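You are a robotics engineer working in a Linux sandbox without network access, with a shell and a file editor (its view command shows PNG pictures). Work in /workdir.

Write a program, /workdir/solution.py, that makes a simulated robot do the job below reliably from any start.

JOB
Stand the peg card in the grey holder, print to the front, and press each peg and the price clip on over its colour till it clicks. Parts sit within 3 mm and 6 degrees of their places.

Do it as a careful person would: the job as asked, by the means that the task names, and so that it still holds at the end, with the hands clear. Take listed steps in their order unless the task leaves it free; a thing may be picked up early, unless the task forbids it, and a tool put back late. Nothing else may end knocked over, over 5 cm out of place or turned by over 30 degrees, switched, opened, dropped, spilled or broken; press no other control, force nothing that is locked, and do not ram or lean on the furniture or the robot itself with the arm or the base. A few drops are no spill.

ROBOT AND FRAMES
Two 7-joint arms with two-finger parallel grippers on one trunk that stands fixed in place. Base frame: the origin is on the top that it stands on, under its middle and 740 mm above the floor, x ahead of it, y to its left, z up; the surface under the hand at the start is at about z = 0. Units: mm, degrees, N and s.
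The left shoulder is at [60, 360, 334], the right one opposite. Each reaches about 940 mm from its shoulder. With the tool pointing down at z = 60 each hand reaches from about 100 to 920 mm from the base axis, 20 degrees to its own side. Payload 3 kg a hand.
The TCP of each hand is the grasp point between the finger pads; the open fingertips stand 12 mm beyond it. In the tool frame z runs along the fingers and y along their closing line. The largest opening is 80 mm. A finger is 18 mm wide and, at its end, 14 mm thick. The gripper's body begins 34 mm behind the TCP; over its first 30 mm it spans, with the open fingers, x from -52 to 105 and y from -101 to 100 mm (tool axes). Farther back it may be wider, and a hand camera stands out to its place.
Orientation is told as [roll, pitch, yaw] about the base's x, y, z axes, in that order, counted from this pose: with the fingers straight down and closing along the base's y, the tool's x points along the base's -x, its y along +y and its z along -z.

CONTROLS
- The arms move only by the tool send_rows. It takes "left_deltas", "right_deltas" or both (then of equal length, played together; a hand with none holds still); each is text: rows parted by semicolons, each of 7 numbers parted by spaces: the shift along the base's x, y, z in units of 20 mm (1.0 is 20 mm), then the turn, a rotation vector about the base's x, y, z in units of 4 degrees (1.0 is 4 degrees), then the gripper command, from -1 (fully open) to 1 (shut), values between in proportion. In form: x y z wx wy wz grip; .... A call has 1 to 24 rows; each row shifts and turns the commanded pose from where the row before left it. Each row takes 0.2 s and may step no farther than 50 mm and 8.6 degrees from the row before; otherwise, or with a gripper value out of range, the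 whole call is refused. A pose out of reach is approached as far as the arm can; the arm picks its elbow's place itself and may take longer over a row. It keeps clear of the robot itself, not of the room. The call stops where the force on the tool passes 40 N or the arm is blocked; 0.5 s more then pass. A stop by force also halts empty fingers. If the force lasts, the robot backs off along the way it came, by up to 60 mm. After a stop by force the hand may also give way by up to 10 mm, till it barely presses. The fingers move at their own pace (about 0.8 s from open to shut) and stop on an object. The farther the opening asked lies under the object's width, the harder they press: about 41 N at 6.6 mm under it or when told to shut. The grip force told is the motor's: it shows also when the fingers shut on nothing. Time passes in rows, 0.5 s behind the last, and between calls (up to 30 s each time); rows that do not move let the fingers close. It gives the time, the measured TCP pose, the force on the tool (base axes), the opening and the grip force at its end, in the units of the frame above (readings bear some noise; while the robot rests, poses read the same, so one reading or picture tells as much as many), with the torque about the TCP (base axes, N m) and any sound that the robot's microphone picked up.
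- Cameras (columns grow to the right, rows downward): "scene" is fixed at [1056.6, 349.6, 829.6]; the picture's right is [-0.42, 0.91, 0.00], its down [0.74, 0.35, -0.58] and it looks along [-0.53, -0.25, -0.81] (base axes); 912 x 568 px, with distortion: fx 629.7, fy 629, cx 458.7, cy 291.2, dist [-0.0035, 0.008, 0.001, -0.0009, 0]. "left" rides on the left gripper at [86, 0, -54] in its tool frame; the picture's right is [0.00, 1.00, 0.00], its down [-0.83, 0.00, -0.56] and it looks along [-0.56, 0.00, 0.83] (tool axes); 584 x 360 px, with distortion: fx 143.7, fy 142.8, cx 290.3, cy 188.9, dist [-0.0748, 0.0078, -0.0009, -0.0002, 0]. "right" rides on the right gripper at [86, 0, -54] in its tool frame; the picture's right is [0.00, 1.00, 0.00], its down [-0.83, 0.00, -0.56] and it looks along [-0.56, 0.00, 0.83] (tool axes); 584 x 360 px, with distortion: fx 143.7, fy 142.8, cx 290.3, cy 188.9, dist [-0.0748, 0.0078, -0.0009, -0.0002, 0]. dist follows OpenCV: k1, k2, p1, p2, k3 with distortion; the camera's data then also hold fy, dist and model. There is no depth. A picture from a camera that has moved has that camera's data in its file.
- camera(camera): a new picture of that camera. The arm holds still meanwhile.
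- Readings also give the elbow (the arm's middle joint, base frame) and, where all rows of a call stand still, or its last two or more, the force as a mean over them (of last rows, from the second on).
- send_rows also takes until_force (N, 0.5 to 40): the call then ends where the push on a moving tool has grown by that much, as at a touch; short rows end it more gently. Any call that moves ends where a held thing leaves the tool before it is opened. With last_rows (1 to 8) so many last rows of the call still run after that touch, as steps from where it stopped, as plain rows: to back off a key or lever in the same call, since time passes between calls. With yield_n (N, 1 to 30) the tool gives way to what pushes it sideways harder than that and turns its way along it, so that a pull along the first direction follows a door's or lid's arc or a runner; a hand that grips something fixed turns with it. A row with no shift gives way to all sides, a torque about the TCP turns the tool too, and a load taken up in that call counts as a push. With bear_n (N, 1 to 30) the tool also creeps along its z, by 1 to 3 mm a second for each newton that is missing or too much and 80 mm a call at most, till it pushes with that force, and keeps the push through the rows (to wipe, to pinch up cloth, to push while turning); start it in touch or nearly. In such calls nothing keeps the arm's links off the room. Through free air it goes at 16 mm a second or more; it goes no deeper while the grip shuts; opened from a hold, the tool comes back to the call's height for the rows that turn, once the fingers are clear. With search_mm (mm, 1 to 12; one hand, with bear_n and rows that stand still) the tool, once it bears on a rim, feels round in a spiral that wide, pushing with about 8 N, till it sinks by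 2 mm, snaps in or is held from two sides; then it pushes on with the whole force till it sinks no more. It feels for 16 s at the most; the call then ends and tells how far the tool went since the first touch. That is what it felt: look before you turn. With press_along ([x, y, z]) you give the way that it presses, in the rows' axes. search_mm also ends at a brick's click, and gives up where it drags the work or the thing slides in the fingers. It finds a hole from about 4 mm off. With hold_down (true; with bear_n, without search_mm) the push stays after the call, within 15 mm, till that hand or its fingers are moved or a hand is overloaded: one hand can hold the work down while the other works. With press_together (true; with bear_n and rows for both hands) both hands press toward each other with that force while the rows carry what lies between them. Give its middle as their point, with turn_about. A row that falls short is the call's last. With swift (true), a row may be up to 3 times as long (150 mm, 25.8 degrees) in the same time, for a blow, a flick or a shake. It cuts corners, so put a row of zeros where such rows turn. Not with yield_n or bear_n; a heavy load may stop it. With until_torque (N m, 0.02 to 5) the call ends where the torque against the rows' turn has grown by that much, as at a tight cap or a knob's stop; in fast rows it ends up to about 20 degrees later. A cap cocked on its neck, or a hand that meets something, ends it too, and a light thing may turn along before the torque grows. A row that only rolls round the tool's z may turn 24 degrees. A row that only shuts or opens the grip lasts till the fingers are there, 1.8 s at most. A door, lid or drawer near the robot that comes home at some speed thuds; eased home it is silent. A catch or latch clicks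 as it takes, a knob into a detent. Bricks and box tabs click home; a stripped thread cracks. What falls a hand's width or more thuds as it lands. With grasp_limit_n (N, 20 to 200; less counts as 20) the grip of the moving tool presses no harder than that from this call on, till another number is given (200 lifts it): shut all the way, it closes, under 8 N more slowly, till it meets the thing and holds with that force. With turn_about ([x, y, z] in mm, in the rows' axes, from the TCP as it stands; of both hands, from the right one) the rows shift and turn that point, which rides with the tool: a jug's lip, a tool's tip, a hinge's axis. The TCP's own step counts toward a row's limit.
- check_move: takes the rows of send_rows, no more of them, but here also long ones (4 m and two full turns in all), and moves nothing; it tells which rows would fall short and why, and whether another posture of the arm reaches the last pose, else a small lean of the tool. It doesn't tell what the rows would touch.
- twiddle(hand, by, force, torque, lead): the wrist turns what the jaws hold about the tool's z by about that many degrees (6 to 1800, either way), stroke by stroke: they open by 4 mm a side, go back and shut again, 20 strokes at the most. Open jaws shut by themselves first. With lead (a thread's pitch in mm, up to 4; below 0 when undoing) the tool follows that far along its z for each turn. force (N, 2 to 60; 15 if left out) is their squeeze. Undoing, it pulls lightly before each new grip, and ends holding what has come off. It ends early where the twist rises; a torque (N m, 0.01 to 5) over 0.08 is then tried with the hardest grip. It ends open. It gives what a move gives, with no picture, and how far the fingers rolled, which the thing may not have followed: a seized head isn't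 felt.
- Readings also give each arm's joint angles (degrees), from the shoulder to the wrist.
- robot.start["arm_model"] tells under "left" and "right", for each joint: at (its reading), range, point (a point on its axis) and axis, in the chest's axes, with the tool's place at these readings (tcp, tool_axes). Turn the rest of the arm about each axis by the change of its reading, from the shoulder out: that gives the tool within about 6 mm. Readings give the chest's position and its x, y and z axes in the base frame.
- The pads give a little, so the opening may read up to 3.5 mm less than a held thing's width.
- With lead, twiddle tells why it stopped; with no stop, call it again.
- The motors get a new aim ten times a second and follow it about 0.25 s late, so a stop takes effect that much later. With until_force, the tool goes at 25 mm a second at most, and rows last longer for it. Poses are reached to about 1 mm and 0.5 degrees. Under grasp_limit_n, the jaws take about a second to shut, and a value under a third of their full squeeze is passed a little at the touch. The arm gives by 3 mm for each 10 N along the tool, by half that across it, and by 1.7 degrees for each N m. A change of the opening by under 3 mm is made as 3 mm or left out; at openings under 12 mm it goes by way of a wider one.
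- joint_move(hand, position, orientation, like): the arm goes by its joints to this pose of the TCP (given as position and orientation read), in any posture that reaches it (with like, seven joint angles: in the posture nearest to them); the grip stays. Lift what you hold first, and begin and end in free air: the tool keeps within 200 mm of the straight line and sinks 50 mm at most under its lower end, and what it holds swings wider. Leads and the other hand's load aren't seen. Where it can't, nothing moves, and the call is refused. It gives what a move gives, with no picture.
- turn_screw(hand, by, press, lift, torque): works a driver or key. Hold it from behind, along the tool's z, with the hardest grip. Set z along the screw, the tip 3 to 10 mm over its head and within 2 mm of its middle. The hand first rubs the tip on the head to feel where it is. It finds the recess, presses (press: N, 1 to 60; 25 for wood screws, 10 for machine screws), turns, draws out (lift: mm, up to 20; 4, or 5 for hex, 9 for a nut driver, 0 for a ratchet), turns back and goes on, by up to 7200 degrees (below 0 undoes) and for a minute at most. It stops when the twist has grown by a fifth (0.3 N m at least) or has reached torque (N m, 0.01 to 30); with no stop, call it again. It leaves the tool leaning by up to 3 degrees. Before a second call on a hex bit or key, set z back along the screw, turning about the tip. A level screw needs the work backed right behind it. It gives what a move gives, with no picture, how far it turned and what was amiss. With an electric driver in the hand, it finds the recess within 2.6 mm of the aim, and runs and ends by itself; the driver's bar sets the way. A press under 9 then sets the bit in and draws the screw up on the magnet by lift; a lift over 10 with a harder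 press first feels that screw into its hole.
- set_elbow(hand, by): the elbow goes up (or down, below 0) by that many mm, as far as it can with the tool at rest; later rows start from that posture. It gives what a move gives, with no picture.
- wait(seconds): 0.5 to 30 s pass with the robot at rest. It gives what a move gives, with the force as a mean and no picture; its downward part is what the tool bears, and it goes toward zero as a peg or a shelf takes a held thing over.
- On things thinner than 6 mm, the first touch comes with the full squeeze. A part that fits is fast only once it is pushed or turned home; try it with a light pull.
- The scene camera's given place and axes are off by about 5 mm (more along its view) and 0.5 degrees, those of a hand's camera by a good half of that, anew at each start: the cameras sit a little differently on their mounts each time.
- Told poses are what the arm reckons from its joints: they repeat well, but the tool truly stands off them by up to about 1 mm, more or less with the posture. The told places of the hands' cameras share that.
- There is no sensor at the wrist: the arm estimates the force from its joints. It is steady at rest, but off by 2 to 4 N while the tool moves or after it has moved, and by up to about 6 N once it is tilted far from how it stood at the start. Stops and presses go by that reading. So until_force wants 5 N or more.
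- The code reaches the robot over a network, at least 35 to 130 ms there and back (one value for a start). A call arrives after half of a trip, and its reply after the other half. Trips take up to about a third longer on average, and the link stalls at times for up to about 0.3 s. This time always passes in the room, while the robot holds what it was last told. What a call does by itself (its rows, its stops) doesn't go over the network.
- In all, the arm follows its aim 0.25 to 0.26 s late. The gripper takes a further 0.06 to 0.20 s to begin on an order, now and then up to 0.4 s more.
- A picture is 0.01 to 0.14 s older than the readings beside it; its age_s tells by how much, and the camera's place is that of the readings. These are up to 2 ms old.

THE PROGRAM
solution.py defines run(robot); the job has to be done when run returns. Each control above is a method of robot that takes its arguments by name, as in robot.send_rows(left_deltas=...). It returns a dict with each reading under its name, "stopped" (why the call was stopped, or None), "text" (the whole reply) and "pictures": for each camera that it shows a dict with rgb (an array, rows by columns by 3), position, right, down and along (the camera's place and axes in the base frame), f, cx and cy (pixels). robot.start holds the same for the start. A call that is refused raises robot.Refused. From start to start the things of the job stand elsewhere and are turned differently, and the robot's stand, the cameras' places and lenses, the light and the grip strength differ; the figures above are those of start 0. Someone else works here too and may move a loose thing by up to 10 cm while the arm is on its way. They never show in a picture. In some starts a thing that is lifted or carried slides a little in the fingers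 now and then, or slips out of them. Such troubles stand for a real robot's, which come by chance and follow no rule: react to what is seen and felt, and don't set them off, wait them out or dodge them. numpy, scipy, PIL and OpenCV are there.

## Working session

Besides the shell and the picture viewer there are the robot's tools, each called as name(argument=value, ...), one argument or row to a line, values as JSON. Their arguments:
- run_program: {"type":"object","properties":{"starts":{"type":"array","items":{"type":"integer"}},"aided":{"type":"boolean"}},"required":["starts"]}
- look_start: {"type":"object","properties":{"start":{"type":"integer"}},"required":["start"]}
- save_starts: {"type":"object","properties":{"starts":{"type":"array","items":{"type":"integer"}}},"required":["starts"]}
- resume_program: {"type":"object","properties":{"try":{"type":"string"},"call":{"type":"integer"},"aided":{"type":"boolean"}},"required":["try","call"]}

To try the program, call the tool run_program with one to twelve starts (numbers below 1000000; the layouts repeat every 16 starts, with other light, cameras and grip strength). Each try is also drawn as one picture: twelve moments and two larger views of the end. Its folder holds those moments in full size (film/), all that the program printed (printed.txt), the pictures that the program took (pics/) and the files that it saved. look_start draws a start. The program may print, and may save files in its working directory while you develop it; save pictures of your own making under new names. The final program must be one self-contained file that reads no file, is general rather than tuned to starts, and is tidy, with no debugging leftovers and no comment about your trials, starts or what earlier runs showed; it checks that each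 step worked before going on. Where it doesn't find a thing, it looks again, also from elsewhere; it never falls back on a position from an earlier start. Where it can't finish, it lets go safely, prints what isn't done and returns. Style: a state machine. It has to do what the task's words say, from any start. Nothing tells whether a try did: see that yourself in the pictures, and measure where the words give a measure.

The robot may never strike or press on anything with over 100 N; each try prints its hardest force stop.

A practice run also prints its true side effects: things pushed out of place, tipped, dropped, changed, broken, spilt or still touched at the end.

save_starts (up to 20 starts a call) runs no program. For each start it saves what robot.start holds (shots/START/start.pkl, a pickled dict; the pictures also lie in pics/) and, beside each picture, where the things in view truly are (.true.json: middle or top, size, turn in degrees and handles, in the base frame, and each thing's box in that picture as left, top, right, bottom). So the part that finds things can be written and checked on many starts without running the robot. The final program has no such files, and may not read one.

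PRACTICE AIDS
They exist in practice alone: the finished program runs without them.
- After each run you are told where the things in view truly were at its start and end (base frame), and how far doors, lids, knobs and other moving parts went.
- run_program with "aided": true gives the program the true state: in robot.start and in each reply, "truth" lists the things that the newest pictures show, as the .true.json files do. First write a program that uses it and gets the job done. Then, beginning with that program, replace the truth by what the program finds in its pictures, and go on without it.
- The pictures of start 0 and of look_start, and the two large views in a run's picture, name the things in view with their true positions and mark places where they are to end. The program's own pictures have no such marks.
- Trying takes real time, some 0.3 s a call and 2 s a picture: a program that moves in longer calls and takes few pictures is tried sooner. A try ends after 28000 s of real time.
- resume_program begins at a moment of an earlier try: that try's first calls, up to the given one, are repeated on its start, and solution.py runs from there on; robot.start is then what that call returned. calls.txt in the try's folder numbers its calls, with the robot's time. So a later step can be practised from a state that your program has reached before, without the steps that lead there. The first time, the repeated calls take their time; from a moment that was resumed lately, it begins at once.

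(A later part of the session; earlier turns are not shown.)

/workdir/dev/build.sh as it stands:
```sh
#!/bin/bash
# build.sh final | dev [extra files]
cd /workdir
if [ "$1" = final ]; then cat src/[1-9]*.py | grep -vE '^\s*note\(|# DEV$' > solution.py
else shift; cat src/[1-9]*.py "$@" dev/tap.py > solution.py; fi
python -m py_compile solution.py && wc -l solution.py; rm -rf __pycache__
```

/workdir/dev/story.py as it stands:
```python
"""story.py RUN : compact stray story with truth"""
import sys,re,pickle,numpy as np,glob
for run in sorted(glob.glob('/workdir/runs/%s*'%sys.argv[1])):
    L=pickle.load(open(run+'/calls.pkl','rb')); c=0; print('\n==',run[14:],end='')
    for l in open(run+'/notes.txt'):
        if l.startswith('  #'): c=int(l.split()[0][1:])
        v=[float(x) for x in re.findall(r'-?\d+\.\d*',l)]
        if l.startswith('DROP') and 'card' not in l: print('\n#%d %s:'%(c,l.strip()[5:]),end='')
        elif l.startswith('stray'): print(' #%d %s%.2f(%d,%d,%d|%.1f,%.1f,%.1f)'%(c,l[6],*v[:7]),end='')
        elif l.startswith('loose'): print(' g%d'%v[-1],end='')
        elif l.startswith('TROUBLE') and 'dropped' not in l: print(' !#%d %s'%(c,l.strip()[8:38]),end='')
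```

```bash
cd /workdir && sed -n 300,570p src/70_job.py; cat dev/tap.py; cat dev/rep.py; cat dev/e10.py
```

```text
        if not grasp:
            print(f'pick_up: the {part.name} is out of reach')
            return self.take_part
        note('loose', to_twist(grasp.T), grasp.cost)
        self.grip(grasp, HOVER + 15)
        return self.set_down

    def set_down(self):
        """Stand the part in the open. If the grasp does not allow that, lay it so that the next one will."""
        arm, held, things = self.arm, self.arm.held, self.scene.things(self.arm.held.thing)
        places = [pose(spot, arm.to_polar(pose(spot))[0] + turn)
                  for turn in sorted(range(-180, 180, 30), key=abs) for spot in self.scene.free_spots()[:10]]
        can_stand = clearance([held.T], hand_boxes(held.opening), ()) > 3 and tilt_of(held.T) < 62
        lying = min((pose(pitch=90) @ pose(yaw=spin) @ held.T for spin in range(0, 360, 90)), key=tilt_of)
        retake = pose((22, 0, 28), 0, 45)
        goals = [place @ held.T for place in places if can_stand]
        goals += [place @ at_height(lying, 20) for place in places
                  if arm.spans(place @ retake) and clearance([place @ retake], hand_boxes(36), things) > 12]
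        goals += [pose(place[:3, 3] - arm.T[:3, 3]) @ raised(arm.T, 50) for place in places[:10]]
        self.planner.go(arm, [raised(goal, HOVER) for goal in goals], 25)
        self.touch_down()
        self.release(HOVER)
        return self.doubt(held.thing)

    def finish(self):
        """Put back what is still held, take the hands away, and tell what is not done."""
        arm, scene = self.arm, self.scene
        if arm.holds and arm.held.thing not in scene.mounted.values():
            with suppress(Trouble, self.robot.Refused):
                self.planner.go(arm, [raised(arm.held.origin @ arm.held.T, HOVER)])
            self.touch_down()
        if arm.held:
            self.release(CARD_HOVER)
        for arm in self.arms:
            with suppress(Trouble, self.robot.Refused):
                self.park(arm)
        if not self.card_stands:
            print('Not done: the card does not stand in the holder, and no part is on it.')
            return
        for bar, colour in enumerate(scene.bar_colours):
            if bar not in scene.mounted or bar in self.wrong_bars():
                print(f'Not done: no {colour} part sits clicked and straight over bar {bar + 1}.')

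    # ------------------------------------------------------------ choosing arms and grasps

    @property
    def colour(self):
        return self.scene.bar_colours[self.bar]

    @property
    def spare_part(self):
        """Of the waiting parts for the bar, the one that was found last; or None."""
        return next((part for part in reversed(self.scene.waiting) if part.colour == self.colour), None)

    def swap_arms(self):
        self.front_arm, self.back_arm = self.back_arm, self.front_arm

    def make_ready(self, arm, target=None):
        """Take the other arm out of this one's way, and untwist this one."""
        other, = (each for each in self.arms if each is not arm)
        self.park(other, target)
        if arm.twisted:
            self.park(arm)

    def park(self, arm, target=None):
        """Raise an arm out of the way. Its shoulder is slimmest toward where it points."""
        bearing, (radius, z, joints) = 0.0, HIGH_PARK if arm is self.front_arm else LOW_PARK
        if target is not None and arm.to_polar(target)[1] < SHOULDER_ROOM:
            bearing, (radius, z, joints) = float(arm.to_polar(target)[0]), HIGH_PARK
        goal = arm.from_polar(bearing, radius, z, 45 * arm.side, 0, 0)
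        if distance(arm.T, goal) > 60:
            if arm.T[2, 3] < 380:
                self.rise(arm)
            arm.reposture(goal, [-bearing, *joints])

    def rise(self, arm):
        """Go high up and toward the arm's own side; failing that, straight up as far as it gets."""
        bearing, _, _, roll, *_ = arm.to_polar(arm.T)
        try:
            self.planner.go(arm, [arm.from_polar(bearing * share, 450, 420, roll * .8, 0, 0) for share in (.7, 0)])
        except Trouble:
            arm.move(at_height(arm.T, 420), 20)
            if arm.T[2, 3] < TRAVEL_HEIGHT:
                raise

    def effort(self, arm, grasp):
        failures = sum(np.abs(to_twist(inverse(T) @ grasp.hand)).max() < 5 for T in self.tried_grasps)
        in_the_open = min(self.front_arm.to_polar(grasp.hand)[1], SHOULDER_ROOM)
        return (grasp.cost + arm.roll_to(grasp.hand) / 60 + 25 * (arm is not self.arm)
                + 10 * (arm is not self.front_arm) + 60 * failures + in_the_open / 4)

    def feasible(self, ways, hover, room=WORK_GAP + 1):
        """Those pairs of an arm and a grasp for which there is room, the easiest first."""
        ways = [(arm, grasp) for arm, grasp in ways if arm.spans(grasp.hand)]
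        for arm, grasp in sorted(ways, key=lambda way: self.effort(*way)):
            descent = [raised(grasp.hand, hover), grasp.hand]
            if self.planner.gap(arm, descent, grasp.opening, [grasp.thing]) > room:
                yield arm, grasp

    def options(self):
        """Ways to take a standing part so that it can be put on the bar."""
        ready = [part for part in self.scene.waiting if part.colour == self.colour and tilt_of(part.T) < 1]
        ways = [(arm, grasp) for part in ready for grasp in head_grasps(part) for arm in self.arms]
        return ((arm, grasp) for arm, grasp in self.feasible(ways, HOVER)
                if any(self.shortfall(arm, seat, grasp) < np.inf for seat in self.scene.seats(self.bar)))

    def shortfall(self, arm, seat, grasp):
        """How far short of its seat a part must be let go, for the hand to keep clear."""
        things = self.scene.things(grasp.thing)
        for height, lowest in ((0, -3), (11, 11), (16, 16)):
            T = raised(seat @ grasp.T, lowest)
            stays_on = height <= slot_depth(grasp.thing.colour) / 2
            if stays_on and arm.spans(T) and clearance([T], hand_boxes(grasp.opening), things) > WORK_GAP:
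                return height
        return np.inf

    def reach_over(self, arm, grasp, hover):
        """Travel to over the grasp, if the hand can go down from there with some reach to spare."""
        spare = shift(*-3 * unit(arm.from_nearer_shoulder(grasp.hand))) @ raised(grasp.hand, -3)
        way = self.planner.way(arm, raised(grasp.hand, hover), max(grasp.opening, arm.opening), [grasp.hand, spare])
        if way:
            self.arm, arm.asked_opening = arm, grasp.opening
            arm.travel(way)
        return bool(way)

    def approach(self, grasps, hover):
        """Bring the working hand over the best of the grasps, and give that."""
        for arm, grasp in self.feasible([(self.arm, grasp) for grasp in grasps], hover):
            if self.reach_over(arm, grasp, hover):
                return grasp
        raise Trouble(f'the {grasps[0].thing.name} is out of reach')

    def approach_with_either(self, ways):
        """Bring a hand over its grasp by the first of the ways that works, and give that; or None."""
        for arm, grasp in ways:
            self.make_ready(arm, grasp.hand)
            if self.reach_over(arm, grasp, HOVER):
                return grasp
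        return None

    # ------------------------------------------------------------ looking

    def views(self, places):
        self.arm = self.front_arm
        self.make_ready(self.arm)
        return [self.planner.view(self.arm, T) for T in places]

    def table_views(self):
        """After a trouble they are taken from other places."""
        side, ahead = self.front_arm.side, 15 * self.troubles
        return self.views(pose((x + ahead, side * y, SURVEY_HEIGHT), -side * yaw) for x, y, yaw in SURVEY_VIEWS)

    def card_views(self, xs, y=-30, z=205):
        return self.views(self.scene.holder.T @ pose((x, y, z), 90) for x in xs)

    def close_views(self, spot):
        x, y, _ = spot - apply(self.scene.holder.T, (0, -150, 0))
        outward = np.degrees(np.arctan2(y, x))
        return self.views(pose(spot, outward + turn) @ shift(-20, 0, 90) for turn in (-90, 0, 90))

    def doubt(self, part):
        """Forget a part, and give the state that looks for it where it was thought to be."""
        self.scene.waiting.remove(part)
        self.spots = [part.middle[:3, 3]]
        return self.examine

    def watch_card(self):
        """Measure how the card lies in the hand."""
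        arm, held = self.arm, self.arm.held
        card = held.thing
        guesses = [arm.T @ pose((x, 0, z), 0, pitch) @ inverse(held.T)
                   for pitch in (0, 7, -7, 14, -14) for x, z in ((0, 0), (0, -15), (0, -30), (10, 0), (-10, 0))]
        seen = best_fit([self.front_arm.look()], card, guesses, CARD_SLIDING, self.scene.things(),
                        WIDE_SEARCH[1:], .8, held.T)
        note('watch', round(seen, 2), to_twist(inverse(self.scene.card_seat) @ card.T), to_twist(inverse(card.T) @ arm.T))
        if seen < WELL_SEEN or not arm.holds:
            raise Trouble('the card is not seen in the hand')
        held.T = inverse(card.T) @ arm.T

    def watch_part(self, picture):
        """Measure how the part lies in the hand. A slide aside looks like one down, which is likelier."""
        arm, held = self.arm, self.arm.held
        part = held.thing
        guesses = [arm.T @ pose((0, 0, z), 0, pitch) @ inverse(held.T) for pitch in (0, 12, -12) for z in (0, -6, -12)]
        seen = best_fit([picture], part, guesses, PART_SLIDING, self.scene.things(),
                        (6, 4, 2.5, 1.5, 1.5), .75, held.T)
        slide = to_twist(inverse(arm.T) @ part.T @ held.T)
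        note('inhand', round(seen, 2), slide, 2.0 * (np.abs(slide) > CLEAR_SLIDE)[2:].any())
        if seen < .5 or not arm.holds:
            raise Trouble(f'the {part.name} is not seen in the hand')
        held.T = held.T @ inverse(from_twist(slide * (np.abs(slide) > CLEAR_SLIDE)))
        part.T = arm.T @ inverse(held.T)

    def check_parts(self, xs, bars):
        scene, pictures = self.scene, self.card_views(xs)
        scene.place_standing_card(pictures)
        for bar in bars:
            seen = scene.place_mounted_part(pictures, bar)
            part = scene.mounted[bar]  # DEV
            note('final', bar, bar in self.clicked, round(seen, 2), to_twist(inverse(scene.seat(bar, part.T) @ shift(z=34)) @ part.T @ shift(z=34)))
            if seen < .5:
                self.clicked.discard(bar)
                raise Trouble(f'the {scene.mounted.pop(bar).name} is not on the card')

    def wrong_bars(self):
        scene = self.scene
        return [bar for bar, part in scene.mounted.items()
                if bar not in self.clicked or part.colour != scene.bar_colours[bar]
                or misplacement(part, scene.seat(bar, part.T)) > 1]

    # ------------------------------------------------------------ handling

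    def grip(self, grasp, lift):
        arm, name = self.arm, grasp.thing.name
        self.tried_grasps.append(grasp.hand)
        self.searched.discard(grasp.thing.colour)
        arm.settle(at_height(grasp.hand, arm.T[2, 3] - 8), 1.5)
        if arm.move(grasp.hand, 6, until_force=9) or distance(arm.T, grasp.hand) > 4:
            raise Trouble(f'the fingers do not get down to the {name}')
        arm.settle(grasp.hand, 1.2)
        arm.set_opening(0)
        error = (inverse(grasp.hand) @ arm.T)[:3, 3]
        arm.held = replace(grasp, T=grasp.T @ shift(error[0], 0, error[2]),
                           origin=grasp.thing.T if lift else grasp.origin)
        if not arm.holds:
            raise Trouble(f'the fingers missed the {name}')
        stopped = lift and arm.move(raised(arm.T, lift), 10)
        if stopped or not arm.holds:
            raise Trouble(f'the {name} did not come up')

    def press(self, home, short):
        """Push down by steps till the part clicks or is that far short of home. Gives the sounds and the force."""
        arm, heard, force = self.arm, '', 0.0
        for _ in range(25):
            height, spare = arm.T[2, 3] - home[2, 3], HARDEST_PRESS - arm.force[2]
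            if height < (short + .7 if short else -3) or spare < 0:
                break
            last = 'snap' in heard
            step = min(2 if last else 3.5, 1 + spare / 3)
            stopped = arm.push(raised(home, max(height - step, short - 1 if short else -5)))
            heard, force = heard + arm.heard, max(force, arm.force[2])
            if stopped or last:
                break
        note('press', heard, round(arm.T[2, 3] - home[2, 3], 1), round(force))
        arm.relax()
        return heard + arm.heard, force

    def touch_down(self):
        """Lower what the hand holds till it rests on something."""
        arm = self.arm
        hand = apply(arm.T, corners(hand_boxes(arm.held.opening)))
        drop = min(arm.held.thing.cloud[:, 2].min() + .5, hand[:, 2].min() - 2)
        arm.move(raised(arm.T, -drop), 3, until_force=6)

    def release(self, rise):
        """Let go and rise. Gives the sounds."""
        arm = self.arm
        opening, arm.held = arm.held.opening, None
        arm.set_opening(opening)
        heard = arm.heard
        arm.move(raised(arm.T, rise), 16)
        return heard + arm.heard


def run(robot):
    Job(robot).run()


# ======== dev logging ========
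import pickle as _pk, time as _tm, traceback as _tb
class _Tap:
    def __init__(s, robot):
        s._r = robot; s.Refused = robot.Refused; s.start = {k: v for k, v in robot.start.items() if k != 'truth'}
        s.log = [('start', {}, s._strip(robot.start))]; s.n = 0
    def _strip(s, r):
        r = dict(r)
        if r.get('pictures'):
            r['pictures'] = {c: {**p, 'rgb': cv2.imencode('.png', p['rgb'])[1].tobytes()} for c, p in r['pictures'].items()}
        return r
    def __getattr__(s, name):
        f = getattr(s._r, name)
        def call(**k):
            try: r = f(**k)
            except s.Refused as e:
                s.log.append((name, k, {'refused': str(e)})); note('REFUSED', name, str(e)[:200]); raise
            s.log.append((name, k, s._strip(r))); s.n += 1
            if name == 'check_move': note('  #%d check' % s.n, r['text'][:140].replace('\n', ' '))
            elif name == 'camera': note('  #%d camera' % s.n, k['camera'])
            else:
                for h in ('left', 'right'):
                    if h + '_deltas' in k or k.get('hand') == h:
                        note('  #%d t%.0f' % (s.n, r['time_s']), h[0], r[h + '_position'], r[h + '_orientation'], 'F', r[h + '_ft_force'], 'w', r[h + '_gripper_width'], r[h + '_gripper_force'], {a: b for a, b in k.items() if 'deltas' not in a} or '', r.get('heard') or '', (r['stopped'] or '')[:110])
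            s.truth = r.get('truth')
            return {k: v for k, v in r.items() if k != 'truth'}
        return call
_notes = []
def note(*a):
    with np.printoptions(precision=2, suppress=True, linewidth=250):
        _notes.append(' '.join(str(x) for x in a))
_run = run
def run(robot):
    t = _Tap(robot)
    try: _run(t)
    except Exception:
        note(_tb.format_exc()); raise
    finally:
        _pk.dump(t.log, open('calls.pkl', 'wb')); open('notes.txt', 'w').write('\n'.join(_notes) + '\n')
"""rep.py RUNPREFIX : summary per try"""
import re,glob,sys,numpy as np
np.set_printoptions(suppress=True,precision=1,linewidth=200)
num=lambda l:np.array([float(v) for v in re.findall(r'-?\d+\.\d*',l)])
for run in sorted(glob.glob('/workdir/runs/%s*'%sys.argv[1]),key=lambda r:int(r.split('start')[1])):
    N=open(run+'/notes.txt').read().split('\n'); G=lambda k:[l for l in N if l.startswith(k)]
    F=np.array([num(l) for l in G('final')][-13:]); s=int(run.split('start')[1])
    print(run[14:],'L%d'%(s%16),'calls',len(G('  #')),'surv',len(G('survey')),'regrip',len(G('STATE regrip')),'clicked',sum('True' in l for l in G('final')[-13:]),
      ('sup %.2f worst %s'%(F[:,0].min(),np.abs(F[:,1:]).max(0))) if len(F) else '','leansup',min([num(l)[0] for l in G('lean')]+[1]),[(l.split(']')[0][7:],float(num(l)[-3])) for l in G('wrong')])
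    for i,l in enumerate(N):
        c=lambda:([m for m in N[:i+1] if m.startswith('  #')] or ['#0'])[-1].split()[0]
        if l.startswith(('TROUBLE','Traceback','REFUSED')): print('    ',c(),l[:170])
        if l.startswith('  #') and re.search(r' (thud|pop)',l): print('    ',c(),re.search(r' (thud|pop)',l)[1])
        if l.startswith('inhand'):
            v=num(l)
            if v[-1]>1.2 or v[0]<.8: print('    ',c(),l[:150])


class Drop(Job):
    looks=0; rng=None
    def begin(self):
        self.rng=np.random.default_rng(int(self.robot.start['pictures']['scene']['f']*1000)); self.drop={1,4,7,10,12}
        self.when=int(self.rng.integers(1,6))
        return super().begin()
    def watch_card(self):
        super().watch_card(); self.looks+=1
        if self.looks==self.when:
            note('DROP card'); self.arm.set_opening(12); self.arm.set_opening(0)
    def slide_on(self):
        arm,scene,held=self.arm,self.scene,self.arm.held
        if self.bar not in self.drop: return super().slide_on()
        self.drop.remove(self.bar); way=None
        for s in scene.seats(self.bar):
            way=way or self.planner.way(arm,raised(s@held.T,slot_depth(held.thing.colour)+25))
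        k=int(self.rng.integers(0,len(way)+1)); note('DROP',held.thing.name,k,len(way))
        if k: arm.travel(way[:k])
        arm.set_opening(held.width+8); arm.set_opening(0)
        raise Trouble('dropped')
def run(robot): Drop(robot).run()
```

```bash
cd /workdir && cp -r src dev/src_v5 && dev/build.sh dev
```

```text
1829 solution.py
```

run_program(
  starts=[4801,4802,4803,4806,4808,4811,4812,4814],
)

```text
start 4801: the program ran to its end; ended at 566 s after 468 calls; force stops 0; side effects: none; picture: runs/028_start4801/film.png
truly, at the start (base frame, mm): peg card middle [526.0, 59.0, 65.0], turned 5.0 degrees; red peg middle [288.0, -172.0, 46.0], turned 5.0 degrees; yellow peg middle [109.0, -187.0, 46.0], turned 5.0 degrees; green peg middle [732.0, -201.0, 46.0], turned -26.0 degrees; blue peg middle [667.0, -169.0, 46.0], turned -26.0 degrees; red peg middle [764.0, -217.0, 46.0], turned -26.0 degrees; yellow peg middle [216.0, -178.0, 46.0], turned 5.0 degrees; green peg middle [145.0, -184.0, 46.0], turned 5.0 degrees; blue peg middle [635.0, -153.0, 46.0], turned -26.0 degrees; red peg middle [700.0, -185.0, 46.0], turned -26.0 degrees; yellow peg middle [181.0, -181.0, 46.0], turned 5.0 degrees; green peg middle [796.0, -233.0, 46.0], turned -26.0 degrees; blue peg middle [252.0, -175.0, 46.0], turned 5.0 degrees; price clip middle [826.0, 38.0, 38.0], turned 4.0 degrees; leaflet middle [575.0, 235.0, 133.0], turned -7.0 degrees; card rest middle [526.0, 59.0, 14.0], turned 5.0 degrees
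truly, at the end (base frame, mm): peg card middle [501.0, -50.0, 63.0], turned 0.0 degrees; red peg middle [366.0, -49.0, 109.0], turned 0.0 degrees; yellow peg middle [556.0, -49.0, 109.0], turned 1.0 degrees; green peg middle [409.0, -49.0, 109.0], turned 0.0 degrees; blue peg middle [430.0, -49.0, 109.0], turned 0.0 degrees; red peg middle [536.0, -49.0, 109.0], turned 0.0 degrees; yellow peg middle [387.0, -49.0, 109.0], turned 0.0 degrees; green peg middle [576.0, -49.0, 109.0], turned 0.0 degrees; blue peg middle [599.0, -50.0, 109.0], turned 0.0 degrees; red peg middle [452.0, -49.0, 109.0], turned 0.0 degrees; yellow peg middle [472.0, -49.0, 109.0], turned 0.0 degrees; green peg middle [493.0, -49.0, 109.0], turned 0.0 degrees; blue peg middle [514.0, -49.0, 109.0], turned 0.0 degrees; price clip middle [629.0, -49.0, 117.0], turned 0.0 degrees; leaflet middle [575.0, 235.0, 133.0], turned -7.0 degrees

start 4802: the program ran to its end; ended at 575 s after 494 calls; force stops 0; side effects: none; picture: runs/028_start4802/film.png
truly, at the start (base frame, mm): peg card middle [482.0, -22.0, 65.0], turned 0.0 degrees; red peg middle [339.0, -255.0, 46.0], turned 28.0 degrees; yellow peg middle [181.0, -341.0, 46.0], turned 28.0 degrees; green peg middle [618.0, -201.0, 46.0], turned 5.0 degrees; blue peg middle [547.0, -208.0, 46.0], turned 5.0 degrees; red peg middle [654.0, -197.0, 46.0], turned 5.0 degrees; yellow peg middle [276.0, -290.0, 46.0], turned 28.0 degrees; green peg middle [212.0, -324.0, 46.0], turned 28.0 degrees; blue peg middle [511.0, -211.0, 46.0], turned 5.0 degrees; red peg middle [582.0, -204.0, 46.0], turned 5.0 degrees; yellow peg middle [244.0, -307.0, 46.0], turned 28.0 degrees; green peg middle [690.0, -194.0,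 46.0], turned 5.0 degrees; blue peg middle [307.0, -272.0, 46.0], turned 28.0 degrees; price clip middle [706.0, -106.0, 38.0], turned 26.0 degrees; leaflet middle [508.0, 187.0, 133.0], turned 10.0 degrees; card rest middle [482.0, -22.0, 14.0], turned 0.0 degrees
truly, at the end (base frame, mm): peg card middle [451.0, -100.0, 63.0], turned 0.0 degrees; red peg middle [317.0, -100.0, 109.0], turned 0.0 degrees; yellow peg middle [506.0, -100.0, 109.0], turned 0.0 degrees; green peg middle [527.0, -100.0, 109.0], turned 0.0 degrees; blue peg middle [549.0, -100.0, 109.0], turned 0.0 degrees; red peg middle [400.0, -100.0, 109.0], turned 0.0 degrees; yellow peg middle [338.0, -100.0, 109.0], turned 0.0 degrees; green peg middle [443.0, -100.0, 109.0], turned 1.0 degrees; blue peg middle [380.0, -100.0, 109.0], turned 0.0 degrees; red peg middle [486.0, -100.0, 109.0], turned 180.0 degrees; yellow peg middle [421.0, -100.0, 109.0], turned 0.0 degrees; green peg middle [359.0, -100.0, 109.0], turned 0.0 degrees; blue peg middle [464.0, -100.0, 109.0], turned 0.0 degrees; price clip middle [579.0, -100.0, 117.0], turned 0.0 degrees; leaflet middle [508.0, 187.0, 133.0], turned 10.0 degrees

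start 4803: the program ran to its end; ended at 583 s after 472 calls; force stops 0; side effects: none; picture: runs/028_start4803/film.png
truly, at the start (base frame, mm): peg card middle [466.0, -2.0, 65.0], turned 10.0 degrees; red peg middle [481.0, -215.0, 46.0], turned -9.0 degrees; yellow peg middle [303.0, -187.0, 46.0], turned -9.0 degrees; green peg middle [774.0, -192.0, 46.0], turned 5.0 degrees; blue peg middle [702.0, -199.0, 46.0], turned 5.0 degrees; red peg middle [810.0, -189.0, 46.0], turned 5.0 degrees; yellow peg middle [410.0, -204.0, 46.0], turned -9.0 degrees; green peg middle [338.0, -192.0, 46.0], turned -9.0 degrees; blue peg middle [666.0, -202.0, 46.0], turned 5.0 degrees; red peg middle [738.0, -196.0, 46.0], turned 5.0 degrees; yellow peg middle [374.0, -198.0, 46.0], turned -9.0 degrees; green peg middle [846.0, -186.0, 46.0], turned 5.0 degrees; blue peg middle [445.0, -209.0, 46.0], turned -9.0 degrees; price clip middle [812.0, -3.0, 38.0], turned 32.0 degrees; card rest middle [466.0, -2.0, 14.0], turned 10.0 degrees; leaflet middle [517.0, 276.0, 133.0], turned 20.0 degrees
truly, at the end (base frame, mm): peg card middle [549.0, -100.0, 63.0], turned 0.0 degrees; red peg middle [583.0, -100.0, 109.0], turned 0.0 degrees; yellow peg middle [437.0, -100.0, 109.0], turned 0.0 degrees; green peg middle [542.0, -100.0, 109.0], turned 0.0 degrees; blue peg middle [563.0, -100.0, 109.0], turned -180.0 degrees; red peg middle [415.0, -100.0, 109.0], turned 0.0 degrees; yellow peg middle [605.0, -100.0, 109.0], turned 0.0 degrees; green peg middle [457.0, -100.0, 109.0], turned 0.0 degrees; blue peg middle [647.0, -100.0, 109.0], turned 0.0 degrees; red peg middle [500.0, -100.0, 109.0], turned 0.0 degrees; yellow peg middle [521.0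, -100.0, 109.0], turned 0.0 degrees; green peg middle [625.0, -100.0, 109.0], turned 1.0 degrees; blue peg middle [478.0, -100.0, 109.0], turned 0.0 degrees; price clip middle [677.0, -100.0, 117.0], turned 0.0 degrees; leaflet middle [517.0, 276.0, 133.0], turned 20.0 degrees

start 4806: the program ran to its end; ended at 488 s after 426 calls; force stops 0; side effects: none; picture: runs/028_start4806/film.png
truly, at the start (base frame, mm): peg card middle [476.0, 40.0, 65.0], turned 1.0 degrees; red peg middle [402.0, -269.0, 46.0], turned -4.0 degrees; yellow peg middle [223.0, -256.0, 46.0], turned -4.0 degrees; green peg middle [709.0, -145.0, 46.0], turned -11.0 degrees; blue peg middle [639.0, -131.0, 46.0], turned -11.0 degrees; red peg middle [745.0, -152.0, 46.0], turned -11.0 degrees; yellow peg middle [330.0, -264.0, 46.0], turned -4.0 degrees; green peg middle [258.0, -258.0, 46.0], turned -4.0 degrees; blue peg middle [603.0, -124.0, 46.0], turned -11.0 degrees; red peg middle [674.0, -138.0, 46.0], turned -11.0 degrees; yellow peg middle [294.0, -261.0, 46.0], turned -4.0 degrees; green peg middle [780.0, -159.0, 46.0], turned -11.0 degrees; blue peg middle [366.0, -266.0, 46.0], turned -4.0 degrees; price clip middle [754.0, 18.0, 38.0], turned -10.0 degrees; leaflet middle [545.0, 321.0, 133.0], turned -1.0 degrees; card rest middle [476.0, 40.0, 14.0], turned 1.0 degrees
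truly, at the end (base frame, mm): peg card middle [501.0, -50.0, 63.0], turned 0.0 degrees; red peg middle [368.0, -51.0, 109.0], turned 0.0 degrees; yellow peg middle [556.0, -51.0, 109.0], turned 0.0 degrees; green peg middle [409.0, -51.0, 109.0], turned 0.0 degrees; blue peg middle [514.0, -51.0, 109.0], turned 0.0 degrees; red peg middle [535.0, -51.0, 109.0], turned 0.0 degrees; yellow peg middle [387.0, -51.0, 109.0], turned 0.0 degrees; green peg middle [577.0, -51.0, 109.0], turned 0.0 degrees; blue peg middle [599.0, -50.0, 109.0], turned 0.0 degrees; red peg middle [451.0, -51.0, 109.0], turned 0.0 degrees; yellow peg middle [472.0, -51.0, 109.0], turned 0.0 degrees; green peg middle [493.0, -51.0, 109.0], turned 0.0 degrees; blue peg middle [431.0, -51.0, 109.0], turned 0.0 degrees; price clip middle [629.0, -51.0, 117.0], turned 0.0 degrees; leaflet middle [545.0, 321.0, 133.0], turned -1.0 degrees

start 4808: the program ran to its end; ended at 616 s after 505 calls; force stops 0; side effects: none; picture: runs/028_start4808/film.png
truly, at the start (base frame, mm): peg card middle [578.0, 8.0, 65.0], turned -1.0 degrees; red peg middle [331.0, -298.0, 46.0], turned -32.0 degrees; green peg middle [675.0, -194.0, 46.0], turned -7.0 degrees; blue peg middle [603.0, -186.0, 46.0], turned -7.0 degrees; red peg middle [710.0, -198.0, 46.0], turned -7.0 degrees; yellow peg middle [270.0, -260.0, 46.0], turned -32.0 degrees; green peg middle [209.0, -222.0, 46.0], turned -32.0 degrees; blue peg middle [567.0, -181.0, 46.0], turned -7.0 degrees; red peg middle [639.0, -190.0, 46.0], turned -7.0 degrees; yellow peg middle [240.0, -241.0, 46.0], turned -32.0 degrees; green peg middle [746.0, -202.0, 46.0], turned -7.0 degrees; blue peg middle [301.0, -279.0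, 46.0], turned -32.0 degrees; price clip middle [788.0, 6.0, 38.0], turned -28.0 degrees; card rest middle [578.0, 8.0, 14.0], turned -1.0 degrees; leaflet middle [391.0, 170.0, 133.0], turned -5.0 degrees; peg rail middle [255.0, -251.0, 15.0], turned -32.0 degrees
truly, at the end (base frame, mm): peg card middle [501.0, -100.0, 63.0], turned 0.0 degrees; red peg middle [451.0, -100.0, 109.0], turned 0.0 degrees; yellow peg middle [555.0, -100.0, 109.0], turned -1.0 degrees; green peg middle [408.0, -100.0, 109.0], turned 0.0 degrees; blue peg middle [598.0, -100.0, 109.0], turned 180.0 degrees; red peg middle [366.0, -100.0, 109.0], turned 0.0 degrees; yellow peg middle [388.0, -100.0, 109.0], turned 0.0 degrees; green peg middle [493.0, -100.0, 109.0], turned -1.0 degrees; blue peg middle [513.0, -100.0, 109.0], turned 0.0 degrees; red peg middle [534.0, -100.0, 109.0], turned 0.0 degrees; yellow peg middle [472.0, -100.0, 109.0], turned 0.0 degrees; green peg middle [576.0, -100.0, 109.0], turned 0.0 degrees; blue peg middle [429.0, -100.0, 109.0], turned -1.0 degrees; price clip middle [629.0, -100.0, 117.0], turned 0.0 degrees; leaflet middle [391.0, 170.0, 133.0], turned -5.0 degrees
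take_part: the yellow peg is not where it was

start 4811: the program ran to its end; ended at 522 s after 446 calls; force stops 0; side effects: none; picture: runs/028_start4811/film.png
truly, at the start (base frame, mm): peg card middle [531.0, 67.0, 65.0], turned -18.0 degrees; red peg middle [429.0, -166.0, 46.0], turned -17.0 degrees; yellow peg middle [257.0, -114.0, 46.0], turned -17.0 degrees; green peg middle [709.0, -179.0, 46.0], turned -9.0 degrees; blue peg middle [638.0, -168.0, 46.0], turned -9.0 degrees; red peg middle [744.0, -184.0, 46.0], turned -9.0 degrees; yellow peg middle [360.0, -145.0, 46.0], turned -17.0 degrees; green peg middle [291.0, -125.0, 46.0], turned -17.0 degrees; blue peg middle [602.0, -163.0, 46.0], turned -9.0 degrees; red peg middle [673.0, -174.0, 46.0], turned -9.0 degrees; yellow peg middle [326.0, -135.0, 46.0], turned -17.0 degrees; green peg middle [780.0, -190.0, 46.0], turned -9.0 degrees; blue peg middle [395.0, -156.0, 46.0], turned -17.0 degrees; price clip middle [741.0, -49.0, 38.0], turned 18.0 degrees; peg rail middle [343.0, -140.0, 15.0], turned -17.0 degrees; card rest middle [531.0, 67.0, 14.0], turned -18.0 degrees
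truly, at the end (base frame, mm): peg card middle [501.0, -50.0, 63.0], turned 0.0 degrees; red peg middle [367.0, -50.0, 109.0], turned 0.0 degrees; yellow peg middle [388.0, -50.0, 109.0], turned 0.0 degrees; green peg middle [410.0, -50.0, 109.0], turned 0.0 degrees; blue peg middle [514.0, -50.0, 109.0], turned 0.0 degrees; red peg middle [535.0, -50.0, 109.0], turned 1.0 degrees; yellow peg middle [473.0, -50.0, 109.0], turned 0.0 degrees; green peg middle [576.0, -50.0, 109.0], turned 0.0 degrees; blue peg middle [431.0, -50.0, 109.0], turned 0.0 degrees; red peg middle [451.0, -50.0, 109.0], turned 0.0 degrees; yellow peg middle [556.0, -50.0, 109.0], turned 0.0 degrees; green peg middle [493.0, -50.0, 109.0], turned 0.0 degrees; blue peg middle [597.0, -50.0, 109.0], turned 0.0 degrees; price clip middle [629.0, -50.0, 117.0], turned 0.0 degrees; leaflet middle [615.0, 289.0, 133.0], turned -2.0 degrees

start 4812: the program ran to its end; ended at 537 s after 449 calls; force stops 0; side effects: none; picture: runs/028_start4812/film.png
truly, at the start (base frame, mm): peg card middle [446.0, 35.0, 65.0], turned -5.0 degrees; red peg middle [333.0, -142.0, 46.0], turned 19.0 degrees; yellow peg middle [162.0, -200.0, 46.0], turned 19.0 degrees; green peg middle [691.0, -198.0, 46.0], turned -31.0 degrees; blue peg middle [629.0, -162.0, 46.0], turned -31.0 degrees; red peg middle [722.0, -217.0, 46.0], turned -31.0 degrees; yellow peg middle [265.0, -165.0, 46.0], turned 19.0 degrees; green peg middle [196.0, -188.0, 46.0], turned 19.0 degrees; blue peg middle [598.0, -144.0, 46.0], turned -31.0 degrees; red peg middle [660.0, -180.0, 46.0], turned -31.0 degrees; yellow peg middle [230.0, -177.0, 46.0], turned 19.0 degrees; green peg middle [753.0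, -235.0, 46.0], turned -31.0 degrees; blue peg middle [299.0, -154.0, 46.0], turned 19.0 degrees; price clip middle [679.0, -57.0, 38.0], turned 15.0 degrees; card rest middle [446.0, 35.0, 14.0], turned -5.0 degrees; clip rail middle [679.0, -57.0, 15.0], turned 15.0 degrees
truly, at the end (base frame, mm): peg card middle [401.0, -50.0, 63.0], turned 0.0 degrees; red peg middle [435.0, -50.0, 109.0], turned 0.0 degrees; yellow peg middle [372.0, -50.0, 109.0], turned 0.0 degrees; green peg middle [310.0, -50.0, 109.0], turned 0.0 degrees; blue peg middle [330.0, -50.0, 109.0], turned 0.0 degrees; red peg middle [351.0, -50.0, 109.0], turned 0.0 degrees; yellow peg middle [456.0, -50.0, 109.0], turned -1.0 degrees; green peg middle [477.0, -50.0, 109.0], turned 0.0 degrees; blue peg middle [415.0, -50.0, 109.0], turned 0.0 degrees; red peg middle [267.0, -50.0, 109.0], turned -1.0 degrees; yellow peg middle [288.0, -50.0, 109.0], turned 0.0 degrees; green peg middle [393.0, -50.0, 109.0], turned 0.0 degrees; blue peg middle [498.0, -50.0, 109.0], turned 180.0 degrees; price clip middle [529.0, -50.0, 117.0], turned 0.0 degrees; leaflet middle [444.0, 339.0, 133.0], turned -6.0 degrees

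start 4814: the program ran to its end; ended at 922 s after 645 calls; force stops 0; side effects: none; picture: runs/028_start4814/film.png
truly, at the start (base frame, mm): peg card middle [600.0, -18.0, 65.0], turned -176.0 degrees; red peg middle [619.0, 160.0, 46.0], turned -151.0 degrees; yellow peg middle [777.0, 246.0, 46.0], turned -151.0 degrees; green peg middle [240.0, 236.0, 46.0], turned 142.0 degrees; blue peg middle [297.0, 192.0, 46.0], turned 142.0 degrees; red peg middle [211.0, 258.0, 46.0], turned 142.0 degrees; yellow peg middle [682.0, 194.0, 46.0], turned -151.0 degrees; green peg middle [746.0, 229.0, 46.0], turned -151.0 degrees; blue peg middle [325.0, 170.0, 46.0], turned 142.0 degrees; red peg middle [268.0, 214.0, 46.0], turned 142.0 degrees; yellow peg middle [714.0, 212.0, 46.0], turned -151.0 degrees; green peg middle [183.0, 280.0, 46.0], turned 142.0 degrees; blue peg middle [651.0, 177.0, 46.0], turned -151.0 degrees; price clip middle [229.0, 78.0, 38.0], turned 171.0 degrees; card rest middle [600.0, -18.0, 14.0], turned -176.0 degrees; leaflet middle [373.0, -209.0, 133.0], turned 173.0 degrees
truly, at the end (base frame, mm): peg card middle [501.0, 50.0, 63.0], turned 180.0 degrees; red peg middle [466.0, 50.0, 109.0], turned -180.0 degrees; yellow peg middle [613.0, 50.0, 109.0], turned 0.0 degrees; green peg middle [592.0, 50.0, 109.0], turned -180.0 degrees; blue peg middle [571.0, 50.0, 109.0], turned 180.0 degrees; red peg middle [551.0, 50.0, 109.0], turned -180.0 degrees; yellow peg middle [445.0, 50.0, 109.0], turned 180.0 degrees; green peg middle [509.0, 50.0, 109.0], turned 180.0 degrees; blue peg middle [404.0, 51.0, 109.0], turned -180.0 degrees; red peg middle [634.0, 50.0, 110.0], turned 180.0 degrees; yellow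 peg middle [529.0, 50.0, 109.0], turned 180.0 degrees; green peg middle [425.0, 50.0, 109.0], turned -180.0 degrees; blue peg middle [487.0, 50.0, 109.0], turned 180.0 degrees; price clip middle [373.0, 50.0, 117.0], turned 180.0 degrees; leaflet middle [373.0, -209.0, 133.0], turned 173.0 degrees
slide_on: the left hand did not arrive: stopped in row 14 (left hand): the held thing left the tool; the commanded pose is now the measured one
slide_on: the green peg does not slide on
```

```bash
cd /workdir && python dev/rep.py 028; python dev/story.py 028_start4814 | cut -c1-220 | head -60; cat dev/ctx.sh
```

```text
028_start4801 L1 calls 468 surv 1 regrip 1 clicked 13 sup 0.80 worst [0.9 0.6 0.7 0.9 0.7 0.3] leansup 0.81 [('6', 1.66), ('', 0.05)]
028_start4802 L2 calls 494 surv 1 regrip 2 clicked 13 sup 0.82 worst [0.9 0.7 0.6 0.3 1.1 0.5] leansup 0.86 [('', 0.32)]
028_start4803 L3 calls 472 surv 1 regrip 3 clicked 13 sup 0.85 worst [0.8 0.5 0.6 0.5 3.4 0.3] leansup 0.84 [('', 0.34)]
028_start4806 L6 calls 426 surv 1 regrip 1 clicked 13 sup 0.80 worst [1.  0.4 0.3 0.6 1.2 0.3] leansup 0.84 [('', 0.47)]
028_start4808 L8 calls 505 surv 2 regrip 3 clicked 13 sup 0.81 worst [0.6 0.5 0.7 0.5 1.3 0.3] leansup 0.91 [('', 0.41)]
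     #208 TROUBLE the yellow peg is not where it was
028_start4811 L11 calls 446 surv 1 regrip 2 clicked 13 sup 0.84 worst [0.7 0.5 0.6 0.4 1.7 0.2] leansup 0.88 [('', 0.14)]
028_start4812 L12 calls 449 surv 1 regrip 2 clicked 13 sup 0.79 worst [0.7 0.2 0.2 0.5 0.5 0.2] leansup 0.9 [('', 0.1)]
     #174 inhand 1.0 [-0.1   0.27  3.67 -0.06  2.29 -0.12] 2.0
     #225 inhand 0.79 [-0.05 -0.14  1.26 -0.3   2.45  0.05] 0.0
028_start4814 L14 calls 645 surv 2 regrip 1 clicked 13 sup 0.84 worst [0.8 0.3 0.5 0.4 1.6 0.2] leansup 0.86 [('', 0.34)]
     #97 thud
     #97 TROUBLE the left hand did not arrive: stopped in row 14 (left hand): the held thing left the tool; the commanded pose is now the measured one
     #328 TROUBLE the green peg does not slide on

== 028_start4814 !#97 the left hand did not arrive:  #144 y0.96(505,151,6|-0.7,0.7,-0.0) g92 #173 y0.94(414,235,7|1.0,0.0,-0.0) g516 #194 y1.00(513,273,6|1.0,-0.2,-0.0) g206 #216 y0.94(413,272,7|1.0,-0.2,-0.0) g518 #237 
#!/bin/bash
# ctx.sh run call before after
f=/workdir/runs/$1/notes.txt; n=$(grep -n "^  #$2 " $f | head -1 | cut -d: -f1); a=$((n-$3)); [ $a -lt 1 ] && a=1
sed -n "$a,$((n+$4))p" $f | grep -v 'camera \(left\|right\|scene\)$\|every row is in reach' | sed "s/, / /g;s/  */ /g;s/{'until_force': \([0-9]*\)}/u\1/;s/stopped in row [0-9]* ([a-z]* hand): the force on the tool ch.*/TOUCH/" | cut -c1-${5:-150}
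```

```bash
cd /workdir && python dev/story.py 028_start4814 | fold -w 220; grep -E "^(STATE|stray|loose|spots|TROUBLE)" runs/028_start4814/notes.txt | sed -n 25,90p | cut -c1-170; dev/ctx.sh 028_start4808 208 8 6 170
```

```text
== 028_start4814 !#97 the left hand did not arrive:  #144 y0.96(505,151,6|-0.7,0.7,-0.0) g92 #173 y0.94(414,235,7|1.0,0.0,-0.0) g516 #194 y1.00(513,273,6|1.0,-0.2,-0.0) g206 #216 y0.94(413,272,7|1.0,-0.2,-0.0) g518 #237 
y0.94(561,290,8|0.9,0.3,-0.0) g512 #259 y0.94(459,252,8|1.0,-0.1,-0.0) g80 #284 y0.99(581,279,34|0.0,-0.0,1.0) !#328 the green peg does not slide oSTATE examine 1
stray yellow [0.96] [505.11 151.88   6.59] [-0.72  0.69 -0.  ] [-0.69 -0.72 -0.  ]
STATE pick_up 1
loose [-10.99  -0.01  55.47 -90.    -0.   155.88] 92.0233018293437
STATE set_down 1
STATE examine 1
stray yellow [0.94] [414.6  235.05   7.5 ] [ 1.    0.02 -0.01] [-0.02  0.96  0.27]
STATE pick_up 1
loose [ -7.27   2.06  33.91  63.85 -78.54 -79.14] 516.1081750197707
STATE set_down 1
STATE examine 1
stray yellow [1.0] [513.18 273.81   6.43] [ 0.98 -0.18 -0.  ] [0.18 0.98 0.09]
STATE pick_up 1
loose [ -12.79    1.14   55.44 -109.58    0.    142.8 ] 206.04496173109487
STATE set_down 1
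STATE examine 1
stray yellow [0.94] [413.85 272.97   7.17] [ 0.98 -0.21 -0.01] [0.2  0.95 0.25]
STATE pick_up 1
loose [ -8.05   2.05  33.87  55.03 -79.32 -66.9 ] 518.6161649852908
STATE set_down 1
STATE examine 1
stray yellow [0.94] [561.87 290.76   8.4 ] [ 0.94  0.34 -0.01] [-0.3   0.86  0.41]
STATE pick_up 1
loose [ -5.67   2.51  33.9   74.23 -80.05 -99.49] 512.4038284094656
STATE set_down 1
STATE examine 1
stray yellow [0.94] [459.15 252.     8.92] [ 0.99 -0.15 -0.  ] [-0.   -0.05  1.  ]
STATE pick_up 1
loose [  0.54   9.98  55.45 -35.18 -35.18 -84.92] 80.10613129360155
STATE set_down 1
STATE examine 1
stray yellow [0.99] [581.49 279.59  34.26] [ 0. -0.  1.] [-0.15 -0.99 -0.  ]
STATE take_part 1
STATE slide_on 1
STATE press_on 1
STATE take_part 1
STATE slide_on 2
TROUBLE the green peg does not slide on
STATE recover 2
STATE slide_on 2
STATE press_on 2
STATE take_part 2
STATE slide_on 3
STATE press_on 3
STATE take_part 3
STATE slide_on 4
STATE press_on 4
STATE take_part 4
STATE slide_on 5
STATE press_on 5
STATE take_part 5
STATE slide_on 6
STATE press_on 6
STATE take_part 6
STATE slide_on 7
STATE press_on 7
STATE take_part 7
STATE slide_on 8
STATE press_on 8
STATE take_part 8
STATE slide_on 9
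STATE press_on 9
STATE take_part 9
STATE slide_on 10
STATE press_on 10
STATE regrip 10
STATE take_part 4
 #202 t245 r [472.2 -179.3 419.5] [0.1 0.3 6.0] F [-1.9 1.7 1.1] w 31.8 0.0 
 #203 t247 r [288.1 -56.3 719.9] [-0.2 0.0 53.1] F [-0.1 2.0 0.5] w 31.8 0.1 {'hand': 'right' 'position': [288.35878743863987 -56.444632120447466 720.0] 'orientation': [0
 #204 check left hand would fall short: row 13 14 15 (row 13: the arm would meet the robot's body; short by 10.0 mm and 0.0 degrees; no clear posture 
 #205 check left hand would fall short: row 12 13 14 (row 12: the arm would meet the robot's body; short by 9.0 mm and 0.0 degrees; no clear posture r
 #207 t253 r [235.0 -238.8 106.5] [0.1 31.8 -31.9] F [-1.6 1.3 1.6] w 31.8 0.0 
hover yellow peg 0.93 [ 4.67 1.14 -0. -0. 0. -0.07] [ 0. 0. 61.83 0. 32. 0. ]
TROUBLE the yellow peg is not where it was
STATE recover 5
 #210 t255 r [235.5 -238.7 157.4] [0.1 31.7 -31.9] F [-0.8 1.5 3.2] w 31.8 0.1 
```

```bash
cd /workdir && dev/ctx.sh 028_start4814 144 1 28 150; echo; dev/ctx.sh 028_start4814 328 14 22 150
```

```text
 #143 t193 l [475.0 164.7 98.1] [0.1 0.1 -8.0] F [0.5 -1.3 -0.2] w 32.0 0.0 
stray yellow [0.96] [505.11 151.88 6.59] [-0.72 0.69 -0. ] [-0.69 -0.72 -0. ]
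STATE pick_up 1
 #146 t199 l [488.3 223.6 419.1] [-0.1 0.2 -13.0] F [0.8 -0.7 0.8] w 32.0 0.1 
 #147 t202 l [439.8 359.8 719.6] [0.1 0.1 -0.1] F [0.6 -0.8 0.3] w 32.0 0.0 {'hand': 'left' 'position': [440.0 360.0 720.0] 'orientation': [0.0 0.0 0.
 #149 t208 r [488.9 166.2 77.9] [0.2 -30.2 -43.7] F [-0.6 0.0 0.6] w 32.0 0.0 
 #150 t209 r [488.8 165.6 49.8] [0.1 -30.2 -43.7] F [-0.4 2.0 0.7] w 32.0 0.2 
loose [-10.99 -0.01 55.47 -90. -0. 155.88] 92.0233018293437
 #151 t210 r [490.2 166.7 42.2] [0.2 -30.2 -43.8] F [-0.6 2.5 1.3] w 32.0 0.1 
 #152 t212 r [489.5 167.3 17.6] [0.1 -30.2 -43.7] F [-1.4 0.6 1.3] w 32.0 0.1 u9 
 #153 t213 r [489.6 167.5 18.0] [-0.4 -30.0 -43.5] F [-0.3 1.0 2.1] w 16.0 23.7 
 #154 t214 r [489.4 167.1 64.4] [-0.4 -30.1 -43.4] F [0.1 0.7 1.3] w 16.0 23.6 
STATE set_down 1
 #156 t220 r [455.4 212.3 185.2] [-0.1 -30.2 103.9] F [0.5 0.7 1.3] w 16.0 23.9 
 #157 t224 r [435.6 235.2 51.7] [0.2 -30.0 -178.6] F [-0.2 -2.2 3.2] w 16.0 24.3 
 #158 t228 r [436.0 235.2 17.9] [0.1 -30.1 -178.5] F [0.3 -2.1 5.9] w 16.0 23.9 u6 
 #159 t229 r [435.7 235.1 16.9] [0.1 -30.1 -178.5] F [0.5 -0.9 2.3] w 32.0 0.0 
 #160 t230 r [435.9 234.7 48.6] [0.2 -30.1 -178.6] F [-0.5 -1.6 3.0] w 32.0 0.1 
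STATE examine 1
 #162 t234 r [402.8 -68.0 420.4] [0.0 0.0 148.6] F [1.5 0.5 1.1] w 32.0 0.0 
 #163 t238 r [460.1 -359.9 470.5] [0.3 0.0 -0.2] F [0.9 0.3 1.4] w 32.0 0.0 {'hand': 'right' 'position': [460.0 -360.0 470.0] 'orientation': [0.0 0.0 
 #165 t243 l [406.8 216.2 96.1] [0.0 0.0 67.7] F [0.5 1.2 -0.6] w 32.0 0.0 

 #318 t513 l [240.0 236.4 104.3] [0.0 18.2 -37.8] F [1.8 -0.1 2.3] w 32.0 0.0 
hover green peg 0.98 [ 0.13 0.07 0. 0. -0. 0.14] [ 0. 0. 59.5 -28.16 0. 177.78]
 #320 t514 l [240.3 236.0 96.3] [-0.1 18.4 -37.3] F [-0.1 -0.8 2.4] w 32.0 0.0 
 #321 t516 l [239.4 235.7 71.1] [0.2 17.6 -37.5] F [-0.7 -0.2 2.6] w 32.0 0.1 u9 
 #322 t517 l [239.3 235.7 71.0] [0.1 17.6 -37.6] F [-1.6 -0.1 2.7] w 16.5 24.1 
 #323 t519 l [239.4 236.1 103.8] [0.2 17.6 -37.6] F [0.5 0.2 0.9] w 16.5 23.6 
STATE slide_on 2
 #325 t523 l [591.9 48.7 196.8] [-0.1 17.8 0.1] F [-0.4 0.6 1.6] w 16.5 24.0 
inhand 1.0 [-0.04 0.19 0.63 0.12 0.63 -0.18] 0.0
lean 0.86 [ 0.3 -0.08 0. 1.29 -0. -0.14]
 #327 t524 l [591.9 52.4 184.6] [-1.3 18.4 -0.7] F [0.9 -0.2 1.5] w 16.5 23.4 
 #328 t526 l [591.9 52.2 171.6] [-1.5 17.8 -0.8] F [0.5 -1.7 2.5] w 16.5 23.8 u7 TOUCH
slid [-0.38 0.42 -0.37]
TROUBLE the green peg does not slide on
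STATE recover 2
 #330 t527 l [591.4 52.6 207.4] [-1.4 17.8 -0.8] F [1.5 -0.3 1.6] w 16.5 24.4 
STATE slide_on 2
 #332 t529 l [591.9 51.2 196.6] [-1.1 17.9 -0.1] F [-1.0 -1.0 1.3] w 16.5 23.9 
inhand 1.0 [-0.04 0. 0.37 0.1 0.91 -0.16] 0.0
lean 1.0 [ 0.35 -0.09 0. 0.34 -0. -0.07]
 #334 t530 l [591.9 47.7 185.0] [-0.6 18.1 -0.5] F [0.7 -1.5 2.1] w 16.5 24.2 
 #335 t532 l [592.0 48.0 158.6] [-0.6 18.2 -0.4] F [-0.4 0.0 3.5] w 16.5 24.2 u7 
slid [ -0.14 -0.46 -13.41]
STATE press_on 2
 #336 t533 l [592.2 48.4 156.3] [0.1 17.9 0.3] F [1.6 -0.9 8.0] w 16.5 23.6 
 #337 t534 l [591.6 48.6 152.9] [0.0 17.6 -0.2] F [1.1 -1.3 6.6] w 16.5 23.9 
 #338 t535 l [591.9 49.1 150.5] [0.2 18.1 -0.1] F [0.2 -0.1 8.6] w 16.5 23.8 
 #339 t536 l [591.8 48.7 149.5] [0.1 18.0 0.4] F [1.7 -0.7 13.7] w 16.5 24.2 
 #340 t537 l [592.4 48.9 147.3] [-0.2 18.2 -0.2] F [-0.2 -0.5 17.0] w 16.5 24.3 
 #341 t538 l [592.0 48.3 143.9] [0.0 17.9 -0.1] F [-1.1 0.9 16.7] w 16.5 23.9 
 #342 t540 l [591.7 49.3 140.7] [0.0 17.8 -0.2] F [2.9 -0.5 19.6] w 16.5 24.2 
```

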